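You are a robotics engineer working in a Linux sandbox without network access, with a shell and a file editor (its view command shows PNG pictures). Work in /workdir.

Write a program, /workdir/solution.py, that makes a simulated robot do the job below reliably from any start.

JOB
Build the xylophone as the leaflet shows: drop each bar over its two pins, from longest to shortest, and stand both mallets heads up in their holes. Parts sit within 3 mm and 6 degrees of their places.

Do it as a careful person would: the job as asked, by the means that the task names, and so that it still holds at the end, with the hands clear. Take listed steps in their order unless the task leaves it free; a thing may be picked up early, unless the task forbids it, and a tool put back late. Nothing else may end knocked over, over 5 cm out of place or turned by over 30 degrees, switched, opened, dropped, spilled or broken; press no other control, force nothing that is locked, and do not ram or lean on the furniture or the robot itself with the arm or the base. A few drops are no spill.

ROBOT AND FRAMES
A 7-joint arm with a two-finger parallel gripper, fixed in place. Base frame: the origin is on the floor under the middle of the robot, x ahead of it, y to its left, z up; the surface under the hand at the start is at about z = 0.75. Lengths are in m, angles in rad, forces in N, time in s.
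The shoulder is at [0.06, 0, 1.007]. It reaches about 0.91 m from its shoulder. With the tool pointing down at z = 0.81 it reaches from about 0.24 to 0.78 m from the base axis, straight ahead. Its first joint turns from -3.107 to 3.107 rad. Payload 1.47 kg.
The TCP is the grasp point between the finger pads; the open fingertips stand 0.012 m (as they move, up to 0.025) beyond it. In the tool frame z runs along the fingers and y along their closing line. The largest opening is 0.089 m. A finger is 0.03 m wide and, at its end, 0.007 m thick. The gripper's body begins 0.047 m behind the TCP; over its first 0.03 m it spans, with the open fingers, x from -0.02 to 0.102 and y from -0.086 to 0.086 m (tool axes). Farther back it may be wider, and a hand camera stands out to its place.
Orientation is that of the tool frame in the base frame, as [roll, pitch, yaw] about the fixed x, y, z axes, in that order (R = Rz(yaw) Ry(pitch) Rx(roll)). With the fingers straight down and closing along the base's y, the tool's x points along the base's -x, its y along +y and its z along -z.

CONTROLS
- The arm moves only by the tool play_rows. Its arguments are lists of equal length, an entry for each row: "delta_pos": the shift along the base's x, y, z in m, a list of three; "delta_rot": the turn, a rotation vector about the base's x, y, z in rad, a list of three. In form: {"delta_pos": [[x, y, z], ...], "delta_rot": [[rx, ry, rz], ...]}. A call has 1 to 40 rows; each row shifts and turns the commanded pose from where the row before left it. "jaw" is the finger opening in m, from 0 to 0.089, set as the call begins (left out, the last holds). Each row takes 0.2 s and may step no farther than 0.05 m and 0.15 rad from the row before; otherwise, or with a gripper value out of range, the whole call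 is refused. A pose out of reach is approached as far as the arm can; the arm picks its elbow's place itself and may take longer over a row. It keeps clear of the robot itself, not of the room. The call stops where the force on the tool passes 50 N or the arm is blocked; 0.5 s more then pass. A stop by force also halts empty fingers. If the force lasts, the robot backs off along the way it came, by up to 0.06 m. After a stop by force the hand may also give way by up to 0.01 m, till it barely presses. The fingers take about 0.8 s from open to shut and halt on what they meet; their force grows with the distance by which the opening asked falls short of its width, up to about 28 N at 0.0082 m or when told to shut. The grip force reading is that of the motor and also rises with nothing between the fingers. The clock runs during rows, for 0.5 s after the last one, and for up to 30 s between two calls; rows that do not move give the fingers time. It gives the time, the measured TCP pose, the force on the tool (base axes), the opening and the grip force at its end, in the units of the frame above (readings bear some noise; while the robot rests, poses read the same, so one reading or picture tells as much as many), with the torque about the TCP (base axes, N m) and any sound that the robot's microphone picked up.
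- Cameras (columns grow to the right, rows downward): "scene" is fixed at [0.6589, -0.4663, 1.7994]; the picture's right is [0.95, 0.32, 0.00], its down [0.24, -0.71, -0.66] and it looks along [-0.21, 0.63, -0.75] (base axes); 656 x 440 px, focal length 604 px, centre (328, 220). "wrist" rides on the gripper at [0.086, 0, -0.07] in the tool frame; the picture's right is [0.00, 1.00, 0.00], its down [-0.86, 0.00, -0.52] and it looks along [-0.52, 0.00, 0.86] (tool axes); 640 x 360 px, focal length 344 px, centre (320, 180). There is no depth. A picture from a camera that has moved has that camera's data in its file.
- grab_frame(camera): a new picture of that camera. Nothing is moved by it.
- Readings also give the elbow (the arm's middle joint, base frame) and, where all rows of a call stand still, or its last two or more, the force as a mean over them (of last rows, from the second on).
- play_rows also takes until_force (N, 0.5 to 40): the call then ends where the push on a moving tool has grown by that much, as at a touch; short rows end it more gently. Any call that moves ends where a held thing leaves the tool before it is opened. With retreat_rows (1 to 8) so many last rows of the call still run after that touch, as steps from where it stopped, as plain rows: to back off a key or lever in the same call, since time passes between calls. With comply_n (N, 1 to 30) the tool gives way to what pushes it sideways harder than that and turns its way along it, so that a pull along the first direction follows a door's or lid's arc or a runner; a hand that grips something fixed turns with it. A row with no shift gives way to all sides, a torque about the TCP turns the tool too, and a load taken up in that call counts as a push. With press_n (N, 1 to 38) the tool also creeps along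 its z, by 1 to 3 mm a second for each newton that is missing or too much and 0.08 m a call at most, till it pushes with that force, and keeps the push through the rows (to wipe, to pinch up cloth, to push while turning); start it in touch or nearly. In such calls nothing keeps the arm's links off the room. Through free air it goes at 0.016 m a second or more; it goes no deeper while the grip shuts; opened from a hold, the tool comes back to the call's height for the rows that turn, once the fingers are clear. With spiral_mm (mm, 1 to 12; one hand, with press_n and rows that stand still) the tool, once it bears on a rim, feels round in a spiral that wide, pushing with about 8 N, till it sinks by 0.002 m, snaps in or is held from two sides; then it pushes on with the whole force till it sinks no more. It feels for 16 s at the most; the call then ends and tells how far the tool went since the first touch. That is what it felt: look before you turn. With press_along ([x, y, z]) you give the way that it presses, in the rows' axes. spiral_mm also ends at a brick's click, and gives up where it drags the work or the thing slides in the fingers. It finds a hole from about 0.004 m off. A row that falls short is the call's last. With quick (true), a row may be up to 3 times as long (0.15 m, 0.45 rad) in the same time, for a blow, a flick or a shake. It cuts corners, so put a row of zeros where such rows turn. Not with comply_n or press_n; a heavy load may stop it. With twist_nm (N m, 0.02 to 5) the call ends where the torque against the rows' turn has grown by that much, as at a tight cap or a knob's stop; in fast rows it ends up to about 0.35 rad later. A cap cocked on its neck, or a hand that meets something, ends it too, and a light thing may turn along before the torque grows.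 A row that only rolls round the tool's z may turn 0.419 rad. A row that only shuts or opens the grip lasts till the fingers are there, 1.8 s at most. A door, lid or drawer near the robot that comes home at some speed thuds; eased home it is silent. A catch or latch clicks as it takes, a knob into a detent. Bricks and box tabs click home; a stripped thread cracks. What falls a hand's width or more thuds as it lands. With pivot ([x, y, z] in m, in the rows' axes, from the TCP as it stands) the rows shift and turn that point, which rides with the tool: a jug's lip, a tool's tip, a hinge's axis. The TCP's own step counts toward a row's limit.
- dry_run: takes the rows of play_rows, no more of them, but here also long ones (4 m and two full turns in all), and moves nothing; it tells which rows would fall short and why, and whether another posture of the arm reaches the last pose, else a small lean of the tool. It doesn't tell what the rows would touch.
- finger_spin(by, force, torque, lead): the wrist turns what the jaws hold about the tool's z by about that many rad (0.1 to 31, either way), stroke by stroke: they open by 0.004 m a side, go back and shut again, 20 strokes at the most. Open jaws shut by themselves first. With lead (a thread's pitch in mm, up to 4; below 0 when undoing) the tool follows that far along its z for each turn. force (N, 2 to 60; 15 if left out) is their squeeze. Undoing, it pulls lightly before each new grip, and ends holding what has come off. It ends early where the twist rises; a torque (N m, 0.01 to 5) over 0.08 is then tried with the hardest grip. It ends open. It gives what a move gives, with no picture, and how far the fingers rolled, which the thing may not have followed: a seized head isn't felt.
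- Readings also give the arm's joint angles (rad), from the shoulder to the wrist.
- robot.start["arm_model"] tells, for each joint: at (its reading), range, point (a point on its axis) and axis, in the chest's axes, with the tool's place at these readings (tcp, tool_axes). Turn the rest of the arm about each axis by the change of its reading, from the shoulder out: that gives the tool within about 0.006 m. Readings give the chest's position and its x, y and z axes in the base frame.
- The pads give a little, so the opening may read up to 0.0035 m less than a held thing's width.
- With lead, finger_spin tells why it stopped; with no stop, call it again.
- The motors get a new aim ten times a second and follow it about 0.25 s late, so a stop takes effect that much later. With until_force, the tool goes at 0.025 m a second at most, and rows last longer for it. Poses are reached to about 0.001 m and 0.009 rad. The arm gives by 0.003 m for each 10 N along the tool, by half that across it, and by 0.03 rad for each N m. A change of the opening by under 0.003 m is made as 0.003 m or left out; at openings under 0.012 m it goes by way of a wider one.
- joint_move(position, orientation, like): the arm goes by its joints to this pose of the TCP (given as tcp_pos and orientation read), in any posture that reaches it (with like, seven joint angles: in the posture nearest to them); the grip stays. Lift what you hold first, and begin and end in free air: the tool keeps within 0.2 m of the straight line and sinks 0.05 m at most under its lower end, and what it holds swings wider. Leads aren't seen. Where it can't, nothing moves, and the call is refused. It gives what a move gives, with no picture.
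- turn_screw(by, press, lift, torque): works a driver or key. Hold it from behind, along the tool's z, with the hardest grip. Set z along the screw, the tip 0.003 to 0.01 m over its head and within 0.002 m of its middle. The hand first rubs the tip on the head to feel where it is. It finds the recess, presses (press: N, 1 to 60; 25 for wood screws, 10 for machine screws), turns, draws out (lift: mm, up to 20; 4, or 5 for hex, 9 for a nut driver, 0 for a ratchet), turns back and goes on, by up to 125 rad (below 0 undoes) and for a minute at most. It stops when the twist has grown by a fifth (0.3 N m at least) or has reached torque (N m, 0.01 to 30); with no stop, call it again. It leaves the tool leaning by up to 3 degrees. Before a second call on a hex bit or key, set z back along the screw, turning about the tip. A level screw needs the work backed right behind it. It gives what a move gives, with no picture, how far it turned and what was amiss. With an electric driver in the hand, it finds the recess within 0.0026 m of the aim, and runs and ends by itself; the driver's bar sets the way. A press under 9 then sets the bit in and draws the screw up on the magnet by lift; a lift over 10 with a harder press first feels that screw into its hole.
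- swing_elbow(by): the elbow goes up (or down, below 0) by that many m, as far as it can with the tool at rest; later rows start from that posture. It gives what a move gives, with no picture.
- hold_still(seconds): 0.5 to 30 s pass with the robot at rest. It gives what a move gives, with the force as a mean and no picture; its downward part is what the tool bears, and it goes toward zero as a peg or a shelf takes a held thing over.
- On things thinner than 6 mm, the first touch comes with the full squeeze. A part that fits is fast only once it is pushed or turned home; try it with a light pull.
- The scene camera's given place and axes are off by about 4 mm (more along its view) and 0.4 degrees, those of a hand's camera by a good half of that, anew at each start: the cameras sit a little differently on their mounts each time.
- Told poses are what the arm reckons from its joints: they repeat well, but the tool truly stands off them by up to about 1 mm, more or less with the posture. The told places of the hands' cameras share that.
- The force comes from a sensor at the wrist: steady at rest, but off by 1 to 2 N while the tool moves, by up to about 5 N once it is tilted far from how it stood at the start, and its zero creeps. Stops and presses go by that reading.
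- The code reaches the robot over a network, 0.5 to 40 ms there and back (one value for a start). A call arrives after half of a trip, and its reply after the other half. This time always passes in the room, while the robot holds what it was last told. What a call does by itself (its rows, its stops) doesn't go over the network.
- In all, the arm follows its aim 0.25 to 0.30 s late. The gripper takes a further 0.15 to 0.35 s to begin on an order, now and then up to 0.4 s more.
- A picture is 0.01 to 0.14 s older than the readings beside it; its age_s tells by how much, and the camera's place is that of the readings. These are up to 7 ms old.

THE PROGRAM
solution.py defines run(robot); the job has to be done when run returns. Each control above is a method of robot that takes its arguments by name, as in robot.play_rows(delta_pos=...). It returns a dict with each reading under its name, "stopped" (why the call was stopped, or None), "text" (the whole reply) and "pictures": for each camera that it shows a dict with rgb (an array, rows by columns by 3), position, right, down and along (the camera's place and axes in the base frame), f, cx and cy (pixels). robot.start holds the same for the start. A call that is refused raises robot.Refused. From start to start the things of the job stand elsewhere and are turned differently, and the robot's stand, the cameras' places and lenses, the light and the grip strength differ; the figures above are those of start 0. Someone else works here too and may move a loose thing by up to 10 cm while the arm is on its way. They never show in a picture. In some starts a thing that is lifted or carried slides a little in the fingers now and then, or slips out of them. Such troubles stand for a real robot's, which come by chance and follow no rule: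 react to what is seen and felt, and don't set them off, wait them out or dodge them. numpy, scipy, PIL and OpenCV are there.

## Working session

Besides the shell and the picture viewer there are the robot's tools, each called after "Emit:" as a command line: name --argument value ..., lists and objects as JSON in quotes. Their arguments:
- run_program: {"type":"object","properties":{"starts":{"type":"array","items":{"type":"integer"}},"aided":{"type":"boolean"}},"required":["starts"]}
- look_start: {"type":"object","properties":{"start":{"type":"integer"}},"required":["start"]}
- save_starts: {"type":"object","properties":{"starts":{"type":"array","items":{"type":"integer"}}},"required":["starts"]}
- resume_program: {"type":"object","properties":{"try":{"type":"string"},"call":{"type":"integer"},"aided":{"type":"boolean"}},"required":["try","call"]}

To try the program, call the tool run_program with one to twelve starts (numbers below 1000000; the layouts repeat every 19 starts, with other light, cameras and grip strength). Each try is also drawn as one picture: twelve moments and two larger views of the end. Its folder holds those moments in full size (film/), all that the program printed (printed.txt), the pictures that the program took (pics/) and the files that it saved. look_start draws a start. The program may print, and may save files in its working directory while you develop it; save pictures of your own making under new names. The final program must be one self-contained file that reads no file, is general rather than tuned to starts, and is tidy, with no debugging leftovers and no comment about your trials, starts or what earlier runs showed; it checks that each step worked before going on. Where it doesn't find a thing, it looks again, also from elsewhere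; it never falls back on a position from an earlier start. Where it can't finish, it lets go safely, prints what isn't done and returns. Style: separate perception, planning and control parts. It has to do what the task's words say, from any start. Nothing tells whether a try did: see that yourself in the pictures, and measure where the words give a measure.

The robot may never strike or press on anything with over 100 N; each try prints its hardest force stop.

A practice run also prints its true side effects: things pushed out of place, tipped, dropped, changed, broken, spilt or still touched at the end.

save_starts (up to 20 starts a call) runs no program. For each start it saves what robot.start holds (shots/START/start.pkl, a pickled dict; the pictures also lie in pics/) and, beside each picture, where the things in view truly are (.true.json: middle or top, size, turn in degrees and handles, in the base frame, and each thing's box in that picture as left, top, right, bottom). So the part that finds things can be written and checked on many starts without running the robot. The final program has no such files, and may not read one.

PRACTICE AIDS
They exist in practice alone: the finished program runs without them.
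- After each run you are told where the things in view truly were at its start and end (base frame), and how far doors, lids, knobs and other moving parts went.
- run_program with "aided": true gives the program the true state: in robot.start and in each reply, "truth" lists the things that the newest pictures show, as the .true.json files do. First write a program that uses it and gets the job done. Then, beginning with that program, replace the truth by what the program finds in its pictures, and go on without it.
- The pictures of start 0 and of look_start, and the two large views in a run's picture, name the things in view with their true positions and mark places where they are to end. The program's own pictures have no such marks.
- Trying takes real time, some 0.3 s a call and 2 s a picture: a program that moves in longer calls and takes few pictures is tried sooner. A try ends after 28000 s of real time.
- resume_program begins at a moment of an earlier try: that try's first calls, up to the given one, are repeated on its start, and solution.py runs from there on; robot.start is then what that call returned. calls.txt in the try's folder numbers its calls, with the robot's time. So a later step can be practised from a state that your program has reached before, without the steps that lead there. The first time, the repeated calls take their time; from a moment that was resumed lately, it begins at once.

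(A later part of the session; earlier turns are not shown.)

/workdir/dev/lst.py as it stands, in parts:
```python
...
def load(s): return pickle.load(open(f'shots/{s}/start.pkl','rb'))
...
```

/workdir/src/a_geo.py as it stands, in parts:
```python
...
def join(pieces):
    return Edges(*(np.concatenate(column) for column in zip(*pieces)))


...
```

Emit:
run_program --starts '[1,2,3,4,5,6,8,10]'

```text
start 1: the program ran to its end; ended at 356 s after 205 calls; force stops 0; side effects: none; picture: runs/008_start1/film.png
truly, at the start (base frame, m): xylophone frame middle [0.372, 0.37, 0.782], turned -57.0 degrees; red bar middle [0.171, 0.604, 0.771], turned -45.0 degrees; orange bar middle [0.604, 0.171, 0.771], turned -45.0 degrees; yellow bar middle [0.096, 0.679, 0.771], turned -45.0 degrees; green bar middle [0.754, 0.133, 0.764], turned -12.0 degrees; teal bar middle [0.208, 0.567, 0.771], turned -45.0 degrees; blue bar middle [0.567, 0.208, 0.771], turned -45.0 degrees; purple bar middle [0.133, 0.642, 0.771], turned -45.0 degrees; pink bar middle [0.642, 0.133, 0.771], turned -45.0 degrees; mallet middle [0.063, 0.539, 0.774], turned 45.0 degrees; mallet middle [0.534, 0.068, 0.774], turned 45.0 degrees
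truly, at the end (base frame, m): xylophone frame middle [0.655, 0.51, 0.782], turned -27.0 degrees; red bar middle [0.444, 0.701, 0.756], turned 17.0 degrees; orange bar middle [0.422, 0.435, 0.756], turned 15.0 degrees; yellow bar middle [0.096, 0.679, 0.771], turned -45.0 degrees; teal bar middle [0.208, 0.567, 0.771], turned -45.0 degrees; blue bar middle [0.566, 0.206, 0.771], turned -46.0 degrees; purple bar middle [0.133, 0.642, 0.771], turned -45.0 degrees; pink bar middle [0.639, 0.13, 0.771], turned -46.0 degrees; mallet middle [0.063, 0.539, 0.774], turned 45.0 degrees; mallet middle [0.531, 0.066, 0.774], turned 44.0 degrees; bar board middle [0.132, 0.603, 0.762], turned -45.0 degrees; bar board middle [0.601, 0.13, 0.762], turned -46.0 degrees; orange t-shirt middle [0.329, 0.782, 0.784], its own corners (two of the hem, then the upper outer ends) [[0.382, 0.84, 0.752], [0.341, 0.781, 0.751], [0.225, 0.809, 0.751], [0.404, 0.79, 0.751]], the middle of its top edge [0.264, 0.731, 0.759], 17% lying open; xylophone leaflet middle [0.711, 0.702, 0.883], turned -36.0 degrees
truly, parts that move: synthesizer tune knob turns from 0 (shut) to 270 (open) degrees: 135 at the start, 135 to 135 on the way, 135 at the end; window handle turns from 0 (shut) to 90 (open) degrees: 0 at the start, 0 to 0 on the way, 0 at the end
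, 0.5341, 0.774]]
   #126/p55 measure orange bar [[0.0554, 0.5343, 0.774], [0.0812, 0.463, 0.774], [0.0668, 0.4674, 0.774]]
   #130/p57 measure orange bar [[0.4876, 0.4879, 0.774], [0.4697, 0.4982, 0.774], [0.4737, 0.5034, 0.774]]
   #132/p58 measure orange bar [[0.4832, 0.4924, 0.774], [0.4853, 0.5683, 0.774], [0.4685, 0.4935, 0.774]]
   #132/p58 grasp orange bar [0.4852 0.4891 0.7871 yaw -124.5 pitch -19.3 roll -3.0] [55.4701, 19.2935, 3.1491] 0.0400 [0.479, 0.4787, 0.7976]
   #134/p59 pre mm[-1.0, -1.0, 0.9] deg[0.0, -0.5, -0.0] all=0.78 end=1.00 hole=0.85 side=0.72
   #137/p59 gripped 0.0282 mm[-0.0, -0.6, -0.0] deg[0.1, 0.0, -0.0]
   #140/p60 held mm[-1.3, 0.4, 3.1] deg[-0.0, 1.5, -0.1] all=1.00 hole=1.00 side=1.00
   #140/p60 track mm[-0.3, 0.0, -0.3] deg[0.0, -0.1, -0.0] all=0.05 felt=0.00 pin=0.00 plate=0.12
orange bar: its pins are out of reach
   #154/p66 measure orange bar [[0.4684, 0.4609, 0.774], [0.4597, 0.5186, 0.774], [0.464, 0.5162, 0.774]]
   #156/p67 measure orange bar [[0.4723, 0.4579, 0.774], [0.4593, 0.5202, 0.774], [0.4665, 0.5165, 0.774]]
   #156/p67 grasp orange bar [0.4693 0.4578 0.7626 yaw -30.1 pitch -0.5 roll -1.0] [149.9345, 0.4911, 0.9736] 0.0330 [0.4765, 0.4539, 0.7765]
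   #158/p68 pre mm[-1.2, 0.9, 0.9] deg[0.0, -0.9, 0.0] all=1.00 end=1.00 hole=1.00 side=1.00
   #161/p68 gripped 0.0282 mm[0.0, -0.5, -0.0] deg[0.2, -0.0, 0.0]
orange bar: its pins are out of reach
   #172/p71 measure orange bar [[0.4333, 0.44, 0.774]]
   #174/p72 measure orange bar [[0.4367, 0.4368, 0.774], [0.443, 0.503, 0.774]]
   #174/p72 grasp orange bar [0.4339 0.4369 0.7632 yaw -60.1 pitch -0.3 roll -0.2] [119.9315, 0.2813, 0.2158] 0.0400 [0.438, 0.4299, 0.7771]
   #176/p73 pre mm[-1.7, -0.4, -0.5] deg[-0.0, -0.0, -0.0] all=1.00 end=1.00 hole=1.00 side=1.00
   #179/p73 gripped 0.0282 mm[-0.0, -0.1, 0.0] deg[-0.1, -0.0, -0.1]
orange bar: its pins are out of reach
   #190/p76 measure orange bar [[0.4209, 0.4399, 0.774]]
   #192/p77 measure orange bar [[0.4259, 0.4364, 0.774]]
   #192/p77 grasp orange bar [0.4222 0.4367 0.7602 yaw -74.9 pitch 0.8 roll -7.5] [105.0823, -0.7757, 7.5362] 0.0400 [0.426, 0.4296, 0.7742]
   #194/p78 pre mm[-0.7, 0.3, 0.7] deg[0.1, -0.2, 0.1] all=0.94 end=0.50 hole=0.95 side=0.97
   #196/p78 touched [0.0004, -0.0, 0.0031]
   #198/p78 gripped 0.0288 mm[-0.0, 0.2, 0.0] deg[0.3, -0.0, 0.1]
orange bar: its pins are out of reach
Not done: orange bar, yellow bar, green bar, teal bar, blue bar, purple bar, pink bar, mallet 1, mallet 2

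start 2: the program ran to its end; ended at 1184 s after 548 calls; force stops 0; side effects: none; picture: runs/008_start2/film.png
truly, at the start (base frame, m): xylophone frame middle [0.381, 0.32, 0.782], turned -68.0 degrees; red bar middle [0.171, 0.534, 0.771], turned -45.0 degrees; orange bar middle [0.614, 0.115, 0.771], turned -48.0 degrees; yellow bar middle [0.096, 0.608, 0.771], turned -45.0 degrees; green bar middle [0.729, 0.04, 0.767], turned -26.0 degrees; teal bar middle [0.208, 0.496, 0.771], turned -45.0 degrees; blue bar middle [0.579, 0.155, 0.771], turned -48.0 degrees; purple bar middle [0.133, 0.571, 0.771], turned -45.0 degrees; pink bar middle [0.649, 0.075, 0.771], turned -48.0 degrees; mallet middle [0.063, 0.468, 0.774], turned 45.0 degrees; mallet middle [0.538, 0.016, 0.774], turned 42.0 degrees; bar board middle [0.132, 0.532, 0.762], turned -45.0 degrees; orange t-shirt middle [0.329, 0.71, 0.784], its own corners (two of the hem, then the upper outer ends) [[0.382, 0.769, 0.751], [0.341, 0.71, 0.751], [0.225, 0.739, 0.751], [0.411, 0.704, 0.751]], the middle of its top edge [0.264, 0.661, 0.76], 17% lying open; xylophone leaflet middle [0.686, 0.501, 0.883], turned -35.0 degrees
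truly, at the end (base frame, m): xylophone frame middle [0.38, 0.322, 0.782], turned -68.0 degrees; red bar middle [0.321, 0.472, 0.801], turned -68.0 degrees; orange bar middle [0.335, 0.435, 0.801], turned -68.0 degrees; yellow bar middle [0.35, 0.397, 0.801], turned -69.0 degrees; green bar middle [0.365, 0.36, 0.801], turned -69.0 degrees; teal bar middle [0.38, 0.322, 0.801], turned 112.0 degrees; blue bar middle [0.395, 0.285, 0.801], turned -68.0 degrees; purple bar middle [0.133, 0.571, 0.771], turned -45.0 degrees; pink bar middle [0.649, 0.075, 0.771], turned -48.0 degrees; mallet middle [0.063, 0.468, 0.774], turned 45.0 degrees; mallet middle [0.538, 0.016, 0.774], turned 42.0 degrees
truly, parts that move: window handle turns from 0 (shut) to 90 (open) degrees: 0 at the start, 0 to 0 on the way, 0 at the end
001] [0.2, 0.1, -0.4]
   #312/p117 track mm[-0.2, -0.0, -0.5] deg[0.0, 0.0, 0.0] all=0.91 block=1.00 felt=0.90 pin=0.79 plate=1.00 socket=1.00
teal bar: done
   #314/p118 measure blue bar [[0.5788, 0.1547, 0.774]]
   #316/p119 measure blue bar [[0.5787, 0.1551, 0.774]]
   #316/p119 grasp blue bar [0.5790 0.1548 0.7753 yaw -138.6 pitch -0.2 roll 0.1] [41.3617, 0.1874, -0.1356] 0.0400 [0.5729, 0.1495, 0.7893]
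   #318/p120 pre mm[1.1, -0.1, 0.2] deg[-0.0, 0.1, 0.0] all=1.00 end=1.00 hole=1.00 side=1.00
   #321/p120 gripped 0.0281 mm[0.0, 0.1, 0.0] deg[0.1, 0.0, -0.2]
   #324/p121 held mm[0.3, -0.2, -0.6] deg[-0.0, -0.2, 0.1] all=1.00 end=1.00 hole=1.00 side=1.00
   #324/p121 track mm[-0.1, -0.3, 0.4] deg[0.0, 0.0, 0.1] all=0.90 block=0.97 felt=0.84 pin=0.84 socket=1.00
   #325/p121 lowered 0.0038 [0.0005, -0.0003, 0.0038] [-0.1, 0.2, 0.2]
   #329/p122 track mm[-0.2, 0.5, 0.3] deg[-0.0, -0.0, -0.0] all=0.91 block=0.94 felt=0.88 pin=0.84 socket=1.00
blue bar: done
   #363/p139 ROBOT out of reach, approached as far as the arm can: row 3 (row 3: the arm would meet the robot's body; short by 0.026 m and 0.0 rad) [3.06, -0.187, -0.857, 2.032, -0.206, 0.892, 0.152]
purple bar: the arm fell short (out of reach)
   #400/p157 ROBOT out of reach, approached as far as the arm can: row 3 (row 3: the arm would meet the robot's body; short by 0.032 m and 0.0 rad) [2.96, -0.201, -0.759, 2.056, -0.202, 0.89, 0.148]
purple bar: the arm fell short (out of reach)
   #437/p175 ROBOT out of reach, approached as far as the arm can: row 3 (row 3: the arm would meet the robot's body; short by 0.026 m and 0.0 rad) [3.054, -0.185, -0.852, 2.028, -0.208, 0.895, 0.155]
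purple bar: the arm fell short (out of reach)
   #474/p193 ROBOT out of reach, approached as far as the arm can: row 3 (row 3: the arm would meet the robot's body; short by 0.027 m and 0.0 rad) [3.06, -0.19, -0.857, 2.033, -0.209, 0.892, 0.154]
purple bar: the arm fell short (out of reach)
   #511/p211 ROBOT out of reach, approached as far as the arm can: row 3 (row 3: the arm would meet the robot's body; short by 0.032 m and 0.0 rad) [2.958, -0.195, -0.761, 2.049, -0.19, 0.894, 0.14]
purple bar: the arm fell short (out of reach)
   #548/p229 ROBOT out of reach, approached as far as the arm can: row 3 (row 3: the arm would meet the robot's body; short by 0.026 m and 0.0 rad) [3.056, -0.188, -0.855, 2.032, -0.204, 0.894, 0.145]
purple bar: the arm fell short (out of reach)
Not done: purple bar, pink bar, mallet 1, mallet 2

start 3: the program ran to its end; ended at 48 s after 28 calls; force stops 0; side effects: none; picture: runs/008_start3/film.png
truly, at the start (base frame, m): xylophone frame middle [0.055, 0.46, 0.782], turned 88.0 degrees; red bar middle [-0.252, 0.451, 0.771], turned -2.0 degrees; orange bar middle [0.336, 0.437, 0.771], turned 15.0 degrees; yellow bar middle [-0.358, 0.455, 0.771], turned -2.0 degrees; green bar middle [0.438, 0.464, 0.771], turned 15.0 degrees; teal bar middle [-0.199, 0.449, 0.771], turned -2.0 degrees; blue bar middle [0.284, 0.423, 0.771], turned 15.0 degrees; purple bar middle [-0.305, 0.453, 0.771], turned -2.0 degrees; pink bar middle [0.387, 0.45, 0.771], turned 15.0 degrees; mallet middle [-0.286, 0.33, 0.774], turned 88.0 degrees; mallet middle [0.39, 0.324, 0.774], turned 105.0 degrees; bar board middle [0.369, 0.416, 0.762], turned 15.0 degrees; red plug middle [0.541, 0.561, 0.757], turned 180.0 degrees
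truly, at the end (base frame, m): xylophone frame middle [0.055, 0.46, 0.782], turned 88.0 degrees; red bar middle [-0.252, 0.451, 0.771], turned -2.0 degrees; orange bar middle [0.336, 0.437, 0.771], turned 15.0 degrees; yellow bar middle [-0.358, 0.455, 0.771], turned -2.0 degrees; green bar middle [0.438, 0.464, 0.771], turned 15.0 degrees; teal bar middle [-0.199, 0.449, 0.771], turned -2.0 degrees; purple bar middle [-0.305, 0.453, 0.771], turned -2.0 degrees; pink bar middle [0.387, 0.45, 0.771], turned 15.0 degrees; mallet middle [-0.286, 0.33, 0.774], turned 88.0 degrees; mallet middle [0.39, 0.324, 0.774], turned 105.0 degrees; bar board middle [-0.28, 0.424, 0.762], turned -2.0 degrees; orange t-shirt middle [-0.269, 0.685, 0.784], its own corners (two of the hem, then the upper outer ends) [[-0.273, 0.764, 0.751], [-0.261, 0.694, 0.751], [-0.363, 0.631, 0.751], [-0.207, 0.738, 0.751]], the middle of its top edge [-0.28, 0.604, 0.76], 17% lying open
finding the frame: done
   #13/p7 ROBOT out of reach, approached as far as the arm can: row 16 (row 16: the arm would meet the robot's body; short by 0.01 m and 0.052 rad) [2.409, -0.021, -0.405, 1.873, -0.14, 1.094, 0.585]
red bar: the arm fell short (out of reach)
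   #16/p8 ROBOT out of reach, approached as far as the arm can: row 3 (row 3: the arm would meet the robot's body; short by 0.043 m and 0.052 rad) [2.684, -0.124, -0.578, 2.18, -0.136, 0.716, 0.148]
red bar: the arm fell short (out of reach)
   #19/p9 ROBOT out of reach, approached as far as the arm can: row 2 (row 2: the arm would meet the robot's body; short by 0.042 m and 0.017 rad) [3.0, -0.176, -0.826, 2.126, -0.204, 0.798, 0.171]
red bar: the arm fell short (out of reach)
   #22/p10 ROBOT out of reach, approached as far as the arm can: row 1 (row 1: the arm would meet the robot's body; short by 0.029 m and 0.017 rad) [2.909, -0.194, -0.719, 2.08, -0.188, 0.86, 0.141]
red bar: the arm fell short (out of reach)
   #25/p11 ROBOT out of reach, approached as far as the arm can: row 1 (row 1: the arm would meet the robot's body; short by 0.019 m and 0.0 rad) [3.054, -0.211, -0.836, 2.1, -0.239, 0.846, 0.18]
red bar: the arm fell short (out of reach)
   #28/p12 ROBOT out of reach, approached as far as the arm can: row 1 (row 1: the arm would meet the robot's body; short by 0.031 m and 0.0 rad) [3.039, -0.223, -0.808, 2.077, -0.243, 0.88, 0.188]
red bar: the arm fell short (out of reach)
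Not done: red bar, orange bar, yellow bar, green bar, teal bar, blue bar, purple bar, pink bar, mallet 1, mallet 2

start 4: the program ran to its end; ended at 567 s after 297 calls; force stops 0; side effects: none; picture: runs/008_start4/film.png
truly, at the start (base frame, m): xylophone frame middle [0.463, -0.008, 0.782], turned 141.0 degrees; red bar middle [0.444, 0.303, 0.771], turned -93.0 degrees; orange bar middle [0.448, -0.306, 0.771], turned -90.0 degrees; yellow bar middle [0.451, 0.409, 0.771], turned -93.0 degrees; green bar middle [0.515, -0.446, 0.762], turned -79.0 degrees; teal bar middle [0.441, 0.25, 0.771], turned -93.0 degrees; blue bar middle [0.448, -0.253, 0.771], turned -90.0 degrees; purple bar middle [0.447, 0.356, 0.771], turned -93.0 degrees; pink bar middle [0.448, -0.359, 0.771], turned -90.0 degrees; mallet middle [0.324, 0.34, 0.774], turned -3.0 degrees; mallet middle [0.326, -0.33, 0.774], turned 0.0 degrees; bar board middle [0.42, -0.333, 0.762], turned -90.0 degrees; red plug middle [0.562, -0.491, 0.757], turned 90.0 degrees
truly, at the end (base frame, m): xylophone frame middle [0.705, -0.362, 0.785], turned 70.0 degrees; red bar middle [0.596, -0.601, 0.758], turned -95.0 degrees; orange bar middle [0.666, -0.466, 0.804], turned -99.0 degrees; yellow bar middle [0.698, -0.42, 0.804], turned -110.0 degrees; green bar middle [0.516, -0.454, 0.756], turned -84.0 degrees; teal bar middle [0.441, 0.25, 0.771], turned -93.0 degrees; blue bar middle [0.448, -0.253, 0.771], turned -90.0 degrees; purple bar middle [0.447, 0.356, 0.771], turned -93.0 degrees; pink bar middle [0.448, -0.359, 0.771], turned -90.0 degrees; mallet middle [0.324, 0.34, 0.774], turned -3.0 degrees; mallet middle [0.326, -0.33, 0.774], turned 0.0 degrees
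truly, parts that move: window handle turns from 0 (shut) to 90 (open) degrees: 0 at the start, 0 to 0 on the way, 0 at the end; synthesizer tune knob turns from 0 (shut) to 270 (open) degrees: 135 at the start, 135 to 135 on the way, 135 at the end; synthesizer speed knob turns from 0 (shut) to 270 (open) degrees: 135 at the start, 135 to 135 on the way, 135 at the end; synthesizer decay knob turns from 0 (shut) to 270 (open) degrees: 135 at the start, 135 to 135 on the way, 135 at the end
4], [0.7492, -0.4115, 0.774]]
   #228/p105 measure yellow bar [[0.8031, -0.28, 0.774], [0.7061, -0.2732, 0.774], [0.7019, -0.2816, 0.774]]
   #230/p106 measure yellow bar [[0.682, -0.2666, 0.774], [0.8998, -0.2265, 0.774], [0.6781, -0.2612, 0.774]]
   #236/p109 measure yellow bar [[0.6709, -0.354, 0.774], [0.6769, -0.3397, 0.774], [0.6823, -0.3273, 0.774]]
   #238/p110 measure yellow bar [[0.7007, -0.2874, 0.774], [0.7119, -0.2612, 0.774], [0.6915, -0.3083, 0.774]]
   #240/p111 measure yellow bar [[0.7515, -0.3777, 0.774], [0.802, -0.2779, 0.774], [0.7778, -0.2954, 0.774]]
   #242/p112 measure yellow bar [[0.7527, -0.3613, 0.774], [0.7728, -0.2991, 0.774], [0.7613, -0.3338, 0.774]]
   #246/p114 measure yellow bar [[0.7424, -0.4241, 0.774], [0.7066, -0.2705, 0.774], [0.8046, -0.279, 0.774]]
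   #248/p115 measure yellow bar [[0.7602, -0.3377, 0.774], [0.638, -0.3719, 0.774], [0.7567, -0.3489, 0.774]]
   #250/p116 measure yellow bar [[0.6794, -0.267, 0.774], [0.6713, -0.4465, 0.774], [0.7193, -0.4301, 0.774]]
   #252/p117 measure yellow bar [[0.6929, -0.3089, 0.774], [0.6981, -0.2969, 0.774], [0.678, -0.3426, 0.774]]
   #260/p121 measure yellow bar [[0.7564, -0.3436, 0.774], [0.7464, -0.3758, 0.774], [0.8231, -0.2454, 0.774]]
   #262/p122 measure yellow bar [[0.7518, -0.3643, 0.774], [0.7544, -0.3564, 0.774], [0.7711, -0.3051, 0.774]]
   #264/p123 measure yellow bar [[0.6619, -0.3063, 0.774], [0.6812, -0.2621, 0.774], [0.9161, -0.1978, 0.774]]
   #266/p124 measure yellow bar [[0.7121, -0.2649, 0.774], [0.7007, -0.2909, 0.774], [0.6951, -0.3032, 0.774]]
   #272/p127 measure yellow bar [[0.7721, -0.3098, 0.774], [0.8059, -0.2766, 0.774], [0.7502, -0.3784, 0.774]]
   #274/p128 measure yellow bar [[0.7488, -0.3723, 0.774], [0.7576, -0.3442, 0.774], [0.7591, -0.339, 0.774]]
   #276/p129 measure yellow bar [[0.6627, -0.3043, 0.774], [0.6845, -0.2658, 0.774], [0.6656, -0.3087, 0.774]]
   #278/p130 measure yellow bar [[0.6906, -0.3144, 0.774], [0.7169, -0.2535, 0.774], [0.7001, -0.2928, 0.774]]
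   #282/p132 measure yellow bar [[0.3144, 0.343, 0.774], [0.3204, 0.3382, 0.774]]
   #284/p133 measure yellow bar [[0.3148, 0.3433, 0.774], [0.3218, 0.3316, 0.774], [0.3153, 0.3327, 0.774]]
   #286/p134 measure yellow bar [[0.3141, 0.3433, 0.774]]
   #288/p135 measure yellow bar [[0.2715, 0.2771, 0.774], [0.2785, 0.2653, 0.774], [0.3151, 0.3431, 0.774]]
yellow bar: it isn't to be seen
Not done: yellow bar, green bar, teal bar, blue bar, purple bar, pink bar, mallet 1, mallet 2

start 5: the program ran to its end; ended at 385 s after 228 calls; force stops 0; side effects: none; picture: runs/008_start5/film.png
truly, at the start (base frame, m): xylophone frame middle [0.387, 0.457, 0.782], turned 95.0 degrees; red bar middle [0.182, 0.684, 0.771], turned -43.0 degrees; orange bar middle [0.626, 0.257, 0.771], turned -52.0 degrees; yellow bar middle [0.105, 0.756, 0.771], turned -43.0 degrees; green bar middle [0.691, 0.174, 0.771], turned -52.0 degrees; teal bar middle [0.221, 0.647, 0.771], turned -43.0 degrees; blue bar middle [0.594, 0.3, 0.771], turned -52.0 degrees; purple bar middle [0.144, 0.72, 0.771], turned -43.0 degrees; pink bar middle [0.659, 0.216, 0.771], turned -52.0 degrees; mallet middle [0.077, 0.615, 0.774], turned 47.0 degrees; mallet middle [0.544, 0.164, 0.774], turned 38.0 degrees
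truly, at the end (base frame, m): xylophone frame middle [0.387, 0.457, 0.782], turned 95.0 degrees; red bar middle [0.399, 0.298, 0.801], turned -85.0 degrees; orange bar middle [0.397, 0.338, 0.801], turned -85.0 degrees; yellow bar middle [0.394, 0.378, 0.801], turned -85.0 degrees; green bar middle [0.391, 0.418, 0.801], turned -85.0 degrees; teal bar middle [0.388, 0.457, 0.801], turned -85.0 degrees; blue bar middle [0.385, 0.496, 0.801], turned -86.0 degrees; purple bar middle [0.381, 0.536, 0.801], turned -85.0 degrees; pink bar middle [0.378, 0.578, 0.801], turned -85.0 degrees; mallet middle [0.348, 0.628, 0.847], turned 176.0 degrees; mallet middle [0.399, 0.632, 0.847], turned -64.0 degrees; bar board middle [0.144, 0.682, 0.762], turned -43.0 degrees; orange t-shirt middle [0.329, 0.851, 0.784], its own corners (two of the hem, then the upper outer ends) [[0.382, 0.91, 0.751], [0.341, 0.852, 0.751], [0.225, 0.88, 0.751], [0.411, 0.845, 0.751]], the middle of its top edge [0.264, 0.802, 0.76], 17% lying open
  #179/p60 held mm[-0.3, -0.2, 1.9] deg[-0.0, 1.6, -0.3] all=1.00 end=1.00 hole=1.00 side=1.00
   #179/p60 track mm[1.9, -1.5, 2.3] deg[0.0, -0.3, 0.1] all=0.91 block=1.00 pin=0.38 socket=1.00
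   #180/p60 lowered 0.0035 [-0.0, 0.0006, 0.0035] [-0.5, -0.5, 0.3]
   #184/p61 track mm[-1.4, 1.2, -1.7] deg[-0.0, 0.2, 0.0] all=1.00 block=1.00 pin=1.00 socket=1.00
pink bar: done
   #186/p62 measure mallet [[0.5432, 0.1656, 0.776]]
   #188/p63 measure mallet [[0.5444, 0.1654, 0.7763]]
   #188/p63 grasp mallet [0.4925 0.2329 0.7792 yaw 127.4 pitch 1.0 roll 0.0] [127.4419, 46.8657, -0.0] 0.0260 [0.5525, 0.1545, 0.7906]
   #190/p64 pre mm[-0.0, 0.9, -0.0] deg[0.0, -0.1, 0.3] all=0.88 shaft=1.00 tip=0.00
   #193/p64 gripped 0.0100 mm[0.0, -0.0, -0.0] deg[0.1, -0.0, 0.0]
   #194/p64 stand [-55.286, -44.098, -0.0122]
   #197/p65 held mm[-4.8, 0.4, 0.0] deg[0.0, 0.1, -0.1] all=1.00 shaft=1.00 tip=1.00
   #199/p66 held mm[0.1, -0.1, 0.0] deg[0.0, 0.0, -0.0] all=1.00 shaft=1.00 tip=1.00
   #199/p66 track mm[-0.3, -0.6, 0.6] deg[0.0, -0.1, -0.1] all=0.99 block=1.00 socket=1.00
   #200/p66 lowered 0.0390 [0.0003, 0.0, 0.039] [-0.9, -0.8, 0.3]
   #201/p67 held mm[-0.0, -0.2, -0.1] deg[-0.0, 0.0, -0.0] all=1.00 shaft=1.00 tip=1.00
   #204/p68 held mm[-0.2, 0.2, 0.3] deg[-0.0, 0.1, -0.1] all=1.00 shaft=1.00 tip=1.00
   #204/p68 track mm[-0.0, 0.3, -0.3] deg[-0.0, 0.0, 0.0] all=1.00 block=1.00 socket=1.00
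   #205/p68 lowered 0.0008 [0.0005, -0.0001, 0.0008] [-0.7, -0.9, 0.1]
   #208/p69 track mm[0.3, -0.3, 0.7] deg[0.0, -0.1, -0.0] all=0.97 block=1.00 pin=0.67 socket=1.00
mallet 1: done
   #211/p70 measure mallet [[0.0761, 0.6154, 0.7764]]
   #213/p71 measure mallet [[0.0754, 0.6175, 0.7781]]
   #213/p71 grasp mallet [0.0144 0.6741 0.7748 yaw 136.5 pitch 0.4 roll -0.0] [136.4903, 46.2052, -0.0] 0.0260 [0.086, 0.6062, 0.7873]
   #215/p72 pre mm[-1.4, -0.4, 0.1] deg[-0.0, 0.2, -0.1] all=0.98 shaft=1.00 tip=1.00
   #218/p72 gripped 0.0100 mm[0.0, -0.4, 0.0] deg[-0.0, 0.0, 0.2]
   #219/p72 stand [-175.4738, -43.851, -0.1567]
   #221/p73 held mm[-0.1, -0.0, 0.0] deg[0.0, 0.0, -0.2] all=1.00 shaft=1.00 tip=1.00
   #223/p74 held mm[-0.0, 0.2, 0.1] deg[0.0, 0.0, 0.0] all=0.98 shaft=0.97 tip=1.00
   #223/p74 track mm[1.1, 1.0, -0.0] deg[-0.0, 0.0, 0.0] all=0.96 block=1.00 pin=0.75 socket=1.00
   #224/p74 lowered 0.0001 [0.0004, -0.0002, 0.0001] [-0.1, -0.3, 1.8]
   #227/p75 track mm[-0.6, -0.3, -0.1] deg[0.0, 0.0, -0.1] all=1.00 block=1.00 pin=1.00
mallet 2: done
The xylophone is built.

start 6: the program ran to its end; ended at 769 s after 355 calls; force stops 0; side effects: bar yellow is still touched; picture: runs/008_start6/film.png
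truly, at the start (base frame, m): xylophone frame middle [0.4, 0.344, 0.782], turned -42.0 degrees; red bar middle [0.241, 0.604, 0.771], turned -45.0 degrees; orange bar middle [0.675, 0.171, 0.771], turned -45.0 degrees; yellow bar middle [0.167, 0.679, 0.771], turned -45.0 degrees; green bar middle [0.75, 0.096, 0.771], turned -45.0 degrees; teal bar middle [0.279, 0.567, 0.771], turned -45.0 degrees; blue bar middle [0.649, 0.266, 0.763], turned -44.0 degrees; purple bar middle [0.204, 0.642, 0.771], turned -45.0 degrees; pink bar middle [0.712, 0.133, 0.771], turned -45.0 degrees; mallet middle [0.134, 0.539, 0.774], turned 45.0 degrees; mallet middle [0.605, 0.068, 0.774], turned 45.0 degrees; bar board middle [0.674, 0.132, 0.762], turned -45.0 degrees
truly, at the end (base frame, m): xylophone frame middle [0.4, 0.344, 0.782], turned -42.0 degrees; red bar middle [0.282, 0.452, 0.801], turned -42.0 degrees; orange bar middle [0.311, 0.426, 0.801], turned 138.0 degrees; yellow bar middle [-0.229, 0.45, 1.041], turned 33.0 degrees; green bar middle [0.75, 0.096, 0.771], turned -45.0 degrees; teal bar middle [0.279, 0.567, 0.771], turned -45.0 degrees; blue bar middle [0.649, 0.266, 0.763], turned -44.0 degrees; purple bar middle [0.204, 0.642, 0.771], turned -45.0 degrees; pink bar middle [0.712, 0.133, 0.771], turned -45.0 degrees; mallet middle [0.134, 0.539, 0.774], turned 45.0 degrees; mallet middle [0.605, 0.068, 0.774], turned 45.0 degrees
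=0.64
   #138/p46 lowered 0.0064 [-0.0001, -0.0002, 0.0064] [-0.1, -0.7, 1.9]
   #141/p47 held mm[0.3, -0.1, 0.3] deg[-0.0, 0.0, 0.0] all=1.00 hole=1.00 side=1.00
   #141/p47 track mm[0.0, -0.5, 0.2] deg[-0.0, 0.0, 0.0] all=0.71 felt=0.72 pin=0.85 plate=0.61
   #142/p47 lowered 0.0062 [-0.0004, -0.0003, 0.0062] [-0.6, -0.1, 1.5]
   #145/p48 held mm[-0.3, -0.0, -0.2] deg[-0.0, -0.0, 0.0] all=1.00 hole=1.00 side=1.00
   #145/p48 track mm[0.1, 0.3, 0.0] deg[-0.0, -0.0, -0.0] all=0.72 felt=0.74 pin=0.90 plate=0.56
   #146/p48 lowered 0.0065 [0.0002, -0.0003, 0.0065] [-0.2, -0.4, 1.9]
yellow bar: it doesn't go over its pins
putting down: there is no bare spot
putting down: there is no bare spot
putting down: there is no bare spot
   #194/p72 ROBOT out of reach, approached as far as the arm can: row 3 (row 3: the arm would meet the robot's body; short by 0.031 m and 0.0 rad) [2.974, -0.197, -0.777, 2.051, -0.194, 0.885, 0.134]
yellow bar: the arm fell short (out of reach)
putting down: there is no bare spot
putting down: there is no bare spot
putting down: there is no bare spot
   #220/p87 measure yellow bar [[0.4458, 0.227, 0.774]]
   #222/p88 measure yellow bar [[0.5012, 0.2432, 0.774]]
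   #224/p89 measure yellow bar [[0.5247, 0.2688, 0.774], [0.5056, 0.2477, 0.774], [0.3886, 0.3485, 0.774]]
   #226/p90 measure yellow bar []
   #252/p102 ROBOT out of reach, approached as far as the arm can: row 3 (row 3: the arm would meet the robot's body; short by 0.027 m and 0.0 rad) [3.047, -0.188, -0.843, 2.032, -0.206, 0.894, 0.154]
yellow bar: the arm fell short (out of reach)
putting down: there is no bare spot
putting down: there is no bare spot
putting down: there is no bare spot
   #302/p128 ROBOT out of reach, approached as far as the arm can: row 3 (row 3: the arm would meet the robot's body; short by 0.027 m and 0.0 rad) [3.054, -0.192, -0.853, 2.035, -0.201, 0.89, 0.14]
yellow bar: the arm fell short (out of reach)
putting down: there is no bare spot
putting down: there is no bare spot
putting down: there is no bare spot
   #352/p154 ROBOT out of reach, approached as far as the arm can: row 3 (row 3: the arm would meet the robot's body; short by 0.026 m and 0.0 rad) [3.061, -0.188, -0.859, 2.035, -0.206, 0.887, 0.145]
yellow bar: the arm fell short (out of reach)
putting down: there is no bare spot
putting down: there is no bare spot
putting down: there is no bare spot
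Not done: yellow bar, green bar, teal bar, blue bar, purple bar, pink bar, mallet 1, mallet 2

start 8: the program ran to its end; ended at 1375 s after 606 calls; force stops 0; side effects: none; picture: runs/008_start8/film.png
truly, at the start (base frame, m): xylophone frame middle [0.45, 0.381, 0.782], turned -57.0 degrees; red bar middle [0.296, 0.655, 0.771], turned -45.0 degrees; orange bar middle [0.71, 0.206, 0.771], turned -45.0 degrees; yellow bar middle [0.221, 0.73, 0.771], turned -45.0 degrees; green bar middle [0.838, 0.134, 0.761], turned 129.0 degrees; teal bar middle [0.334, 0.618, 0.771], turned -45.0 degrees; blue bar middle [0.707, 0.283, 0.769], turned 131.0 degrees; purple bar middle [0.259, 0.693, 0.771], turned -45.0 degrees; pink bar middle [0.748, 0.169, 0.771], turned -45.0 degrees; mallet middle [0.189, 0.589, 0.774], turned 45.0 degrees; mallet middle [0.64, 0.103, 0.774], turned 45.0 degrees
truly, at the end (base frame, m): xylophone frame middle [0.45, 0.381, 0.782], turned -57.0 degrees; red bar middle [0.363, 0.517, 0.801], turned -57.0 degrees; orange bar middle [0.385, 0.482, 0.801], turned 122.0 degrees; yellow bar middle [0.406, 0.448, 0.801], turned -57.0 degrees; green bar middle [0.429, 0.416, 0.801], turned 123.0 degrees; teal bar middle [0.449, 0.381, 0.801], turned -58.0 degrees; blue bar middle [0.471, 0.347, 0.801], turned 123.0 degrees; purple bar middle [0.493, 0.313, 0.801], turned -57.0 degrees; pink bar middle [0.514, 0.28, 0.801], turned -57.0 degrees; mallet middle [0.524, 0.219, 0.847], turned -104.0 degrees; mallet middle [0.64, 0.103, 0.774], turned 45.0 degrees; bar board middle [0.709, 0.168, 0.762], turned -45.0 degrees; red plug middle [0.951, 0.126, 0.757], turned 135.0 degrees; red plug middle [0.921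, 0.156, 0.757], turned 135.0 degrees; green plug middle [0.98, 0.097, 0.757], turned 135.0 degrees
ched as far as the arm can: row 3 (row 3: the arm would meet the robot's body; short by 0.022 m and 0.0 rad) [3.047, -0.164, -0.867, 2.012, -0.182, 0.892, 0.127]
mallet 2: the arm fell short (out of reach)
   #370/p148 measure mallet [[0.6392, 0.1029, 0.774]]
   #372/p149 measure mallet []
   #376/p151 measure mallet [[0.6392, 0.1031, 0.7738]]
   #378/p152 measure mallet []
   #395/p161 measure mallet [[0.6391, 0.103, 0.774]]
   #397/p162 measure mallet []
   #404/p165 measure mallet []
   #408/p167 measure mallet []
   #412/p169 measure mallet [[0.6393, 0.1032, 0.7744]]
   #414/p170 measure mallet [[0.697, 0.1617, 0.7673]]
   #416/p171 measure mallet [[0.6392, 0.1029, 0.7741]]
   #418/p172 measure mallet []
   #419/p172 ROBOT out of reach, approached as far as the arm can: row 39 (row 39: the arm would meet the robot's body; short by 0.021 m and 0.052 rad) [-0.574, 0.511, 2.73, 2.347, -0.291, 0.932, 0.232]
mallet 2: the arm fell short (out of reach)
   #434/p178 measure mallet [[0.6395, 0.1027, 0.7737]]
   #436/p179 measure mallet [[0.698, 0.1614, 0.7671]]
   #438/p180 measure mallet [[0.6394, 0.1034, 0.7741]]
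   #440/p181 measure mallet []
   #444/p183 measure mallet [[0.6388, 0.1029, 0.7734], [0.6938, 0.1673, 0.7708]]
   #446/p184 measure mallet [[0.6943, 0.1628, 0.7695]]
   #448/p185 measure mallet [[0.6394, 0.1028, 0.7742]]
   #450/p186 measure mallet []
   #467/p195 measure mallet [[0.6393, 0.1028, 0.774]]
   #469/p196 measure mallet [[0.698, 0.1613, 0.7666]]
   #471/p197 measure mallet [[0.6396, 0.1031, 0.7742]]
   #473/p198 measure mallet []
   #480/p201 measure mallet []
mallet 2: it isn't to be seen
   #505/p212 measure mallet [[0.6394, 0.103, 0.7739]]
   #507/p213 measure mallet []
   #511/p215 measure mallet [[0.639, 0.1026, 0.7735]]
   #513/p216 measure mallet []
   #530/p225 measure mallet [[0.6394, 0.103, 0.7739]]
   #532/p226 measure mallet [[0.6946, 0.1633, 0.7689]]
   #534/p227 measure mallet [[0.6393, 0.1033, 0.7741]]
   #536/p228 measure mallet []
   #546/p233 measure mallet []
mallet 2: it isn't to be seen
   #567/p242 measure mallet [[0.6394, 0.1029, 0.7739]]
   #569/p243 measure mallet [[0.6946, 0.1641, 0.7669]]
   #571/p244 measure mallet [[0.6392, 0.103, 0.7741]]
   #573/p245 measure mallet [[0.6966, 0.1619, 0.7674]]
   #577/p247 measure mallet [[0.639, 0.1028, 0.774]]
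   #579/p248 measure mallet []
   #596/p257 measure mallet [[0.6391, 0.1029, 0.774]]
   #598/p258 measure mallet []
mallet 2: it isn't to be seen
Not done: mallet 2

start 10: the program ran to its end; ended at 970 s after 523 calls; force stops 0; side effects: none; picture: runs/008_start10/film.png
truly, at the start (base frame, m): xylophone frame middle [0.367, 0.42, 0.782], turned 7.0 degrees; red bar middle [0.117, 0.637, 0.771], turned -45.0 degrees; orange bar middle [0.569, 0.224, 0.771], turned -34.0 degrees; yellow bar middle [0.034, 0.723, 0.771], turned -41.0 degrees; green bar middle [0.656, 0.165, 0.771], turned -34.0 degrees; teal bar middle [0.192, 0.598, 0.768], turned -73.0 degrees; blue bar middle [0.525, 0.255, 0.771], turned -34.0 degrees; purple bar middle [0.08, 0.674, 0.771], turned -45.0 degrees; pink bar middle [0.613, 0.195, 0.771], turned -34.0 degrees; mallet middle [0.01, 0.572, 0.774], turned 45.0 degrees; mallet middle [0.519, 0.11, 0.774], turned 56.0 degrees; bar board middle [0.575, 0.186, 0.762], turned -34.0 degrees
truly, at the end (base frame, m): xylophone frame middle [0.367, 0.419, 0.782], turned 7.0 degrees; red bar middle [0.208, 0.398, 0.801], turned 8.0 degrees; orange bar middle [0.248, 0.403, 0.801], turned 7.0 degrees; yellow bar middle [0.034, 0.723, 0.771], turned -41.0 degrees; green bar middle [0.656, 0.165, 0.771], turned -34.0 degrees; teal bar middle [0.192, 0.598, 0.768], turned -73.0 degrees; blue bar middle [0.525, 0.255, 0.771], turned -34.0 degrees; purple bar middle [0.08, 0.674, 0.771], turned -45.0 degrees; pink bar middle [0.613, 0.195, 0.771], turned -34.0 degrees; mallet middle [0.01, 0.572, 0.774], turned 45.0 degrees
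truly, parts that move: synthesizer tune knob turns from 0 (shut) to 270 (open) degrees: 135 at the start, 135 to 135 on the way, 135 at the end; synthesizer speed knob turns from 0 (shut) to 270 (open) degrees: 135 at the start, 135 to 135 on the way, 135 at the end
ge bar [[-0.0005, 0.5649, 0.774], [0.0065, 0.5727, 0.774]]
   #412/p182 measure orange bar [[-0.0, 0.5656, 0.774], [0.0153, 0.5632, 0.774]]
   #414/p183 measure orange bar [[-0.0008, 0.565, 0.774], [0.0083, 0.5563, 0.774]]
orange bar: it isn't to be seen
   #443/p195 measure orange bar [[0.3646, 0.454, 0.774], [0.4656, 0.4334, 0.774], [0.3186, 0.4059, 0.774]]
   #445/p196 measure orange bar [[0.5025, 0.4352, 0.774], [0.3593, 0.366, 0.774], [0.4967, 0.4351, 0.774]]
   #447/p197 measure orange bar [[0.5141, 0.4355, 0.774], [0.3825, 0.415, 0.774], [0.5152, 0.4242, 0.774]]
   #449/p198 measure orange bar [[0.5132, 0.4422, 0.774], [0.4952, 0.4315, 0.774]]
   #454/p201 measure orange bar [[0.5261, 0.1172, 0.774], [0.5283, 0.1609, 0.774], [0.5666, 0.1364, 0.774]]
   #456/p202 measure orange bar [[0.531, 0.1544, 0.774], [0.574, 0.1252, 0.774], [0.5555, 0.1379, 0.774]]
   #458/p203 measure orange bar [[0.5246, 0.1661, 0.774], [0.5918, 0.1145, 0.774], [0.5658, 0.1382, 0.774]]
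   #460/p204 measure orange bar [[0.5652, 0.1371, 0.774], [0.5917, 0.1137, 0.774], [0.5687, 0.1244, 0.774]]
   #473/p210 measure orange bar [[0.0002, 0.5657, 0.774], [-0.0402, 0.4362, 0.774]]
   #475/p211 measure orange bar [[-0.0004, 0.565, 0.774], [0.0077, 0.5578, 0.774]]
   #477/p212 measure orange bar [[0.0, 0.566, 0.774], [-0.04, 0.4326, 0.774]]
   #479/p213 measure orange bar [[-0.0, 0.5653, 0.774]]
   #485/p216 measure orange bar [[0.0996, 0.5422, 0.774], [0.0979, 0.5509, 0.774], [0.092, 0.5466, 0.774]]
   #487/p217 measure orange bar [[0.0146, 0.5805, 0.774], [0.0197, 0.5701, 0.774]]
   #489/p218 measure orange bar [[0.0003, 0.5654, 0.774]]
   #491/p219 measure orange bar [[0.0001, 0.5652, 0.774], [0.0082, 0.5578, 0.774]]
   #495/p221 measure orange bar [[0.0998, 0.5423, 0.774], [0.0978, 0.5499, 0.774], [0.3053, 0.3514, 0.774]]
   #497/p222 measure orange bar [[0.018, 0.5802, 0.774], [0.0147, 0.5807, 0.774], [0.0229, 0.5697, 0.774]]
   #499/p223 measure orange bar [[0.0003, 0.5654, 0.774]]
   #501/p224 measure orange bar [[-0.0003, 0.5654, 0.774], [0.009, 0.5565, 0.774]]
   #509/p228 measure orange bar [[0.0004, 0.5658, 0.774], [-0.0375, 0.4322, 0.774], [0.0157, 0.5633, 0.774]]
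   #511/p229 measure orange bar [[-0.0002, 0.5653, 0.774]]
   #513/p230 measure orange bar [[0.0001, 0.5657, 0.774]]
   #515/p231 measure orange bar [[-0.0009, 0.5651, 0.774]]
orange bar: it isn't to be seen
Not done: orange bar, yellow bar, green bar, teal bar, blue bar, purple bar, pink bar, mallet 1, mallet 2
```

```bash
cd /workdir; cat > dev/showlog.py <<'E'
import pickle,sys,glob
d=glob.glob(f'/workdir/runs/{sys.argv[1]}*')[0]
st,log=pickle.load(open(d+'/log.pkl','rb'))
import numpy as np
for i in range(int(sys.argv[2]),int(sys.argv[3])+1):
    n,kw,r=log[i-1]
    k={a:(np.round(np.sum(b,0),4).tolist(),len(b)) if a.startswith('delta') else b for a,b in kw.items()}
    print('#',i,n,k)
    print('    ',r if isinstance(r,str) else ' | '.join(l for l in r['text'].split('\n') if not l.startswith(('chest','joints allow'))))
E
python3 dev/showlog.py 007 122 127; python3 dev/showlog.py 007 27 27;python3 dev/showlog.py 007 195 195
```

```text
# 122 play_rows {'delta_pos': ([0.123, -0.2271, 0.0421], 14), 'delta_rot': ([0.0033, 0.0008, -0.4101], 14)}
     time_s: 203.4 | tcp_pos: [0.3041, 0.3731, 0.8525] | orientation: [-3.142, -0.005, 0.311] | contact_force: [-0.4, 0.1, -0.5] | torque: [0.0, -0.05, 0.0] | grip_width: 0.0281 | grasp_force: 28.4 | joint angles: [1.276, 0.089, -0.284, 2.299, 0.031, 0.756, 0.658] | elbow: [0.0959, 0.068, 1.2938]
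# 123 grab_frame {'camera': 'wrist'}
     taken
# 124 play_rows {'delta_pos': ([-0.0001, -0.0, -0.0353], 24), 'delta_rot': ([-0.0003, -0.002, 0.0009], 24), 'until_force': 4}
     time_s: 208.4 | tcp_pos: [0.3038, 0.3732, 0.824] | orientation: [-3.142, -0.003, 0.313] | contact_force: [0.0, -0.8, 0.8] | torque: [0.07, -0.01, 0.0] | grip_width: 0.0281 | grasp_force: 27.8 | joint angles: [1.264, 0.15, -0.272, 2.321, 0.061, 0.674, 0.637] | elbow: [0.1022, 0.0852, 1.2889] | stopped in row 22: the force on the tool changed by as much as was asked; the commanded pose now lies on the row's line, as far along as the tool got
# 125 play_rows {'delta_pos': ([0, 0, 0], 1), 'delta_rot': ([0, 0, 0], 1), 'jaw': 0.0331}
     time_s: 209.5 | tcp_pos: [0.3037, 0.3733, 0.8239] | orientation: [-3.142, -0.003, 0.313] | contact_force: [0.0, 0.1, 0.2] | mean force: [-0.08, -0.19, 0.0] | torque: [0.01, 0.01, 0.0] | grip_width: 0.0329 | grasp_force: 0.0 | joint angles: [1.264, 0.15, -0.271, 2.321, 0.061, 0.674, 0.637] | elbow: [0.1022, 0.0852, 1.2889]
# 126 play_rows {'delta_pos': ([0.0, 0.0, 0.02], 2), 'delta_rot': ([0.0, 0.0, 0.0], 2)}
     time_s: 210.5 | tcp_pos: [0.3037, 0.3731, 0.8435] | orientation: [-3.142, -0.003, 0.313] | contact_force: [-0.4, -0.2, -0.4] | torque: [0.04, -0.04, -0.01] | grip_width: 0.0329 | grasp_force: 0.0 | joint angles: [1.264, 0.106, -0.272, 2.307, 0.038, 0.73, 0.653] | elbow: [0.098, 0.073, 1.293]
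# 127 play_rows {'delta_pos': ([0.0, 0.0, 0.07], 2), 'delta_rot': ([0.0, 0.0, 0.0], 2)}
     time_s: 211.6 | tcp_pos: [0.3032, 0.3731, 0.9142] | orientation: [-3.142, -0.005, 0.313] | contact_force: [-0.1, 0.1, -0.2] | torque: [0.0, -0.01, -0.01] | grip_width: 0.0329 | grasp_force: 0.0 | joint angles: [1.253, -0.021, -0.258, 2.225, -0.01, 0.934, 0.689] | elbow: [0.087, 0.0382, 1.3011]
# 27 play_rows {'delta_pos': ([-0.0001, 0.0002, -0.0346], 24), 'delta_rot': ([0.0029, -0.0024, 0.0029], 24), 'until_force': 4}
     time_s: 52.1 | tcp_pos: [0.2551, 0.5252, 0.8229] | orientation: [3.134, -0.002, 0.311] | contact_force: [-0.3, -0.2, 0.2] | torque: [0.02, -0.07, 0.0] | grip_width: 0.0281 | grasp_force: 28.0 | joint angles: [1.241, 0.473, -0.028, 1.838, 0.01, 0.834, 0.899] | elbow: [0.12, 0.1701, 1.244] | stopped in row 24: the force on the tool changed by as much as was asked; the commanded pose now lies on the row's line, as far along as the tool got
# 195 play_rows {'delta_pos': ([-0.0008, 0.0007, -0.0523], 35), 'delta_rot': ([0.0, -0.0017, 0.0016], 35), 'until_force': 3}
     time_s: 330.1 | tcp_pos: [0.3414, 0.1889, 0.8604] | orientation: [3.142, 0.773, -1.435] | contact_force: [-0.3, 0.2, 0.3] | torque: [0.01, -0.04, -0.05] | grip_width: 0.01 | grasp_force: 27.6 | joint angles: [0.99, -0.339, -0.791, 2.77, 0.852, 0.738, 0.972] | elbow: [0.0571, -0.0731, 1.296] | stopped in row 35: the force on the tool changed by as much as was asked; the commanded pose now lies on the row's line, as far along as the tool got
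```

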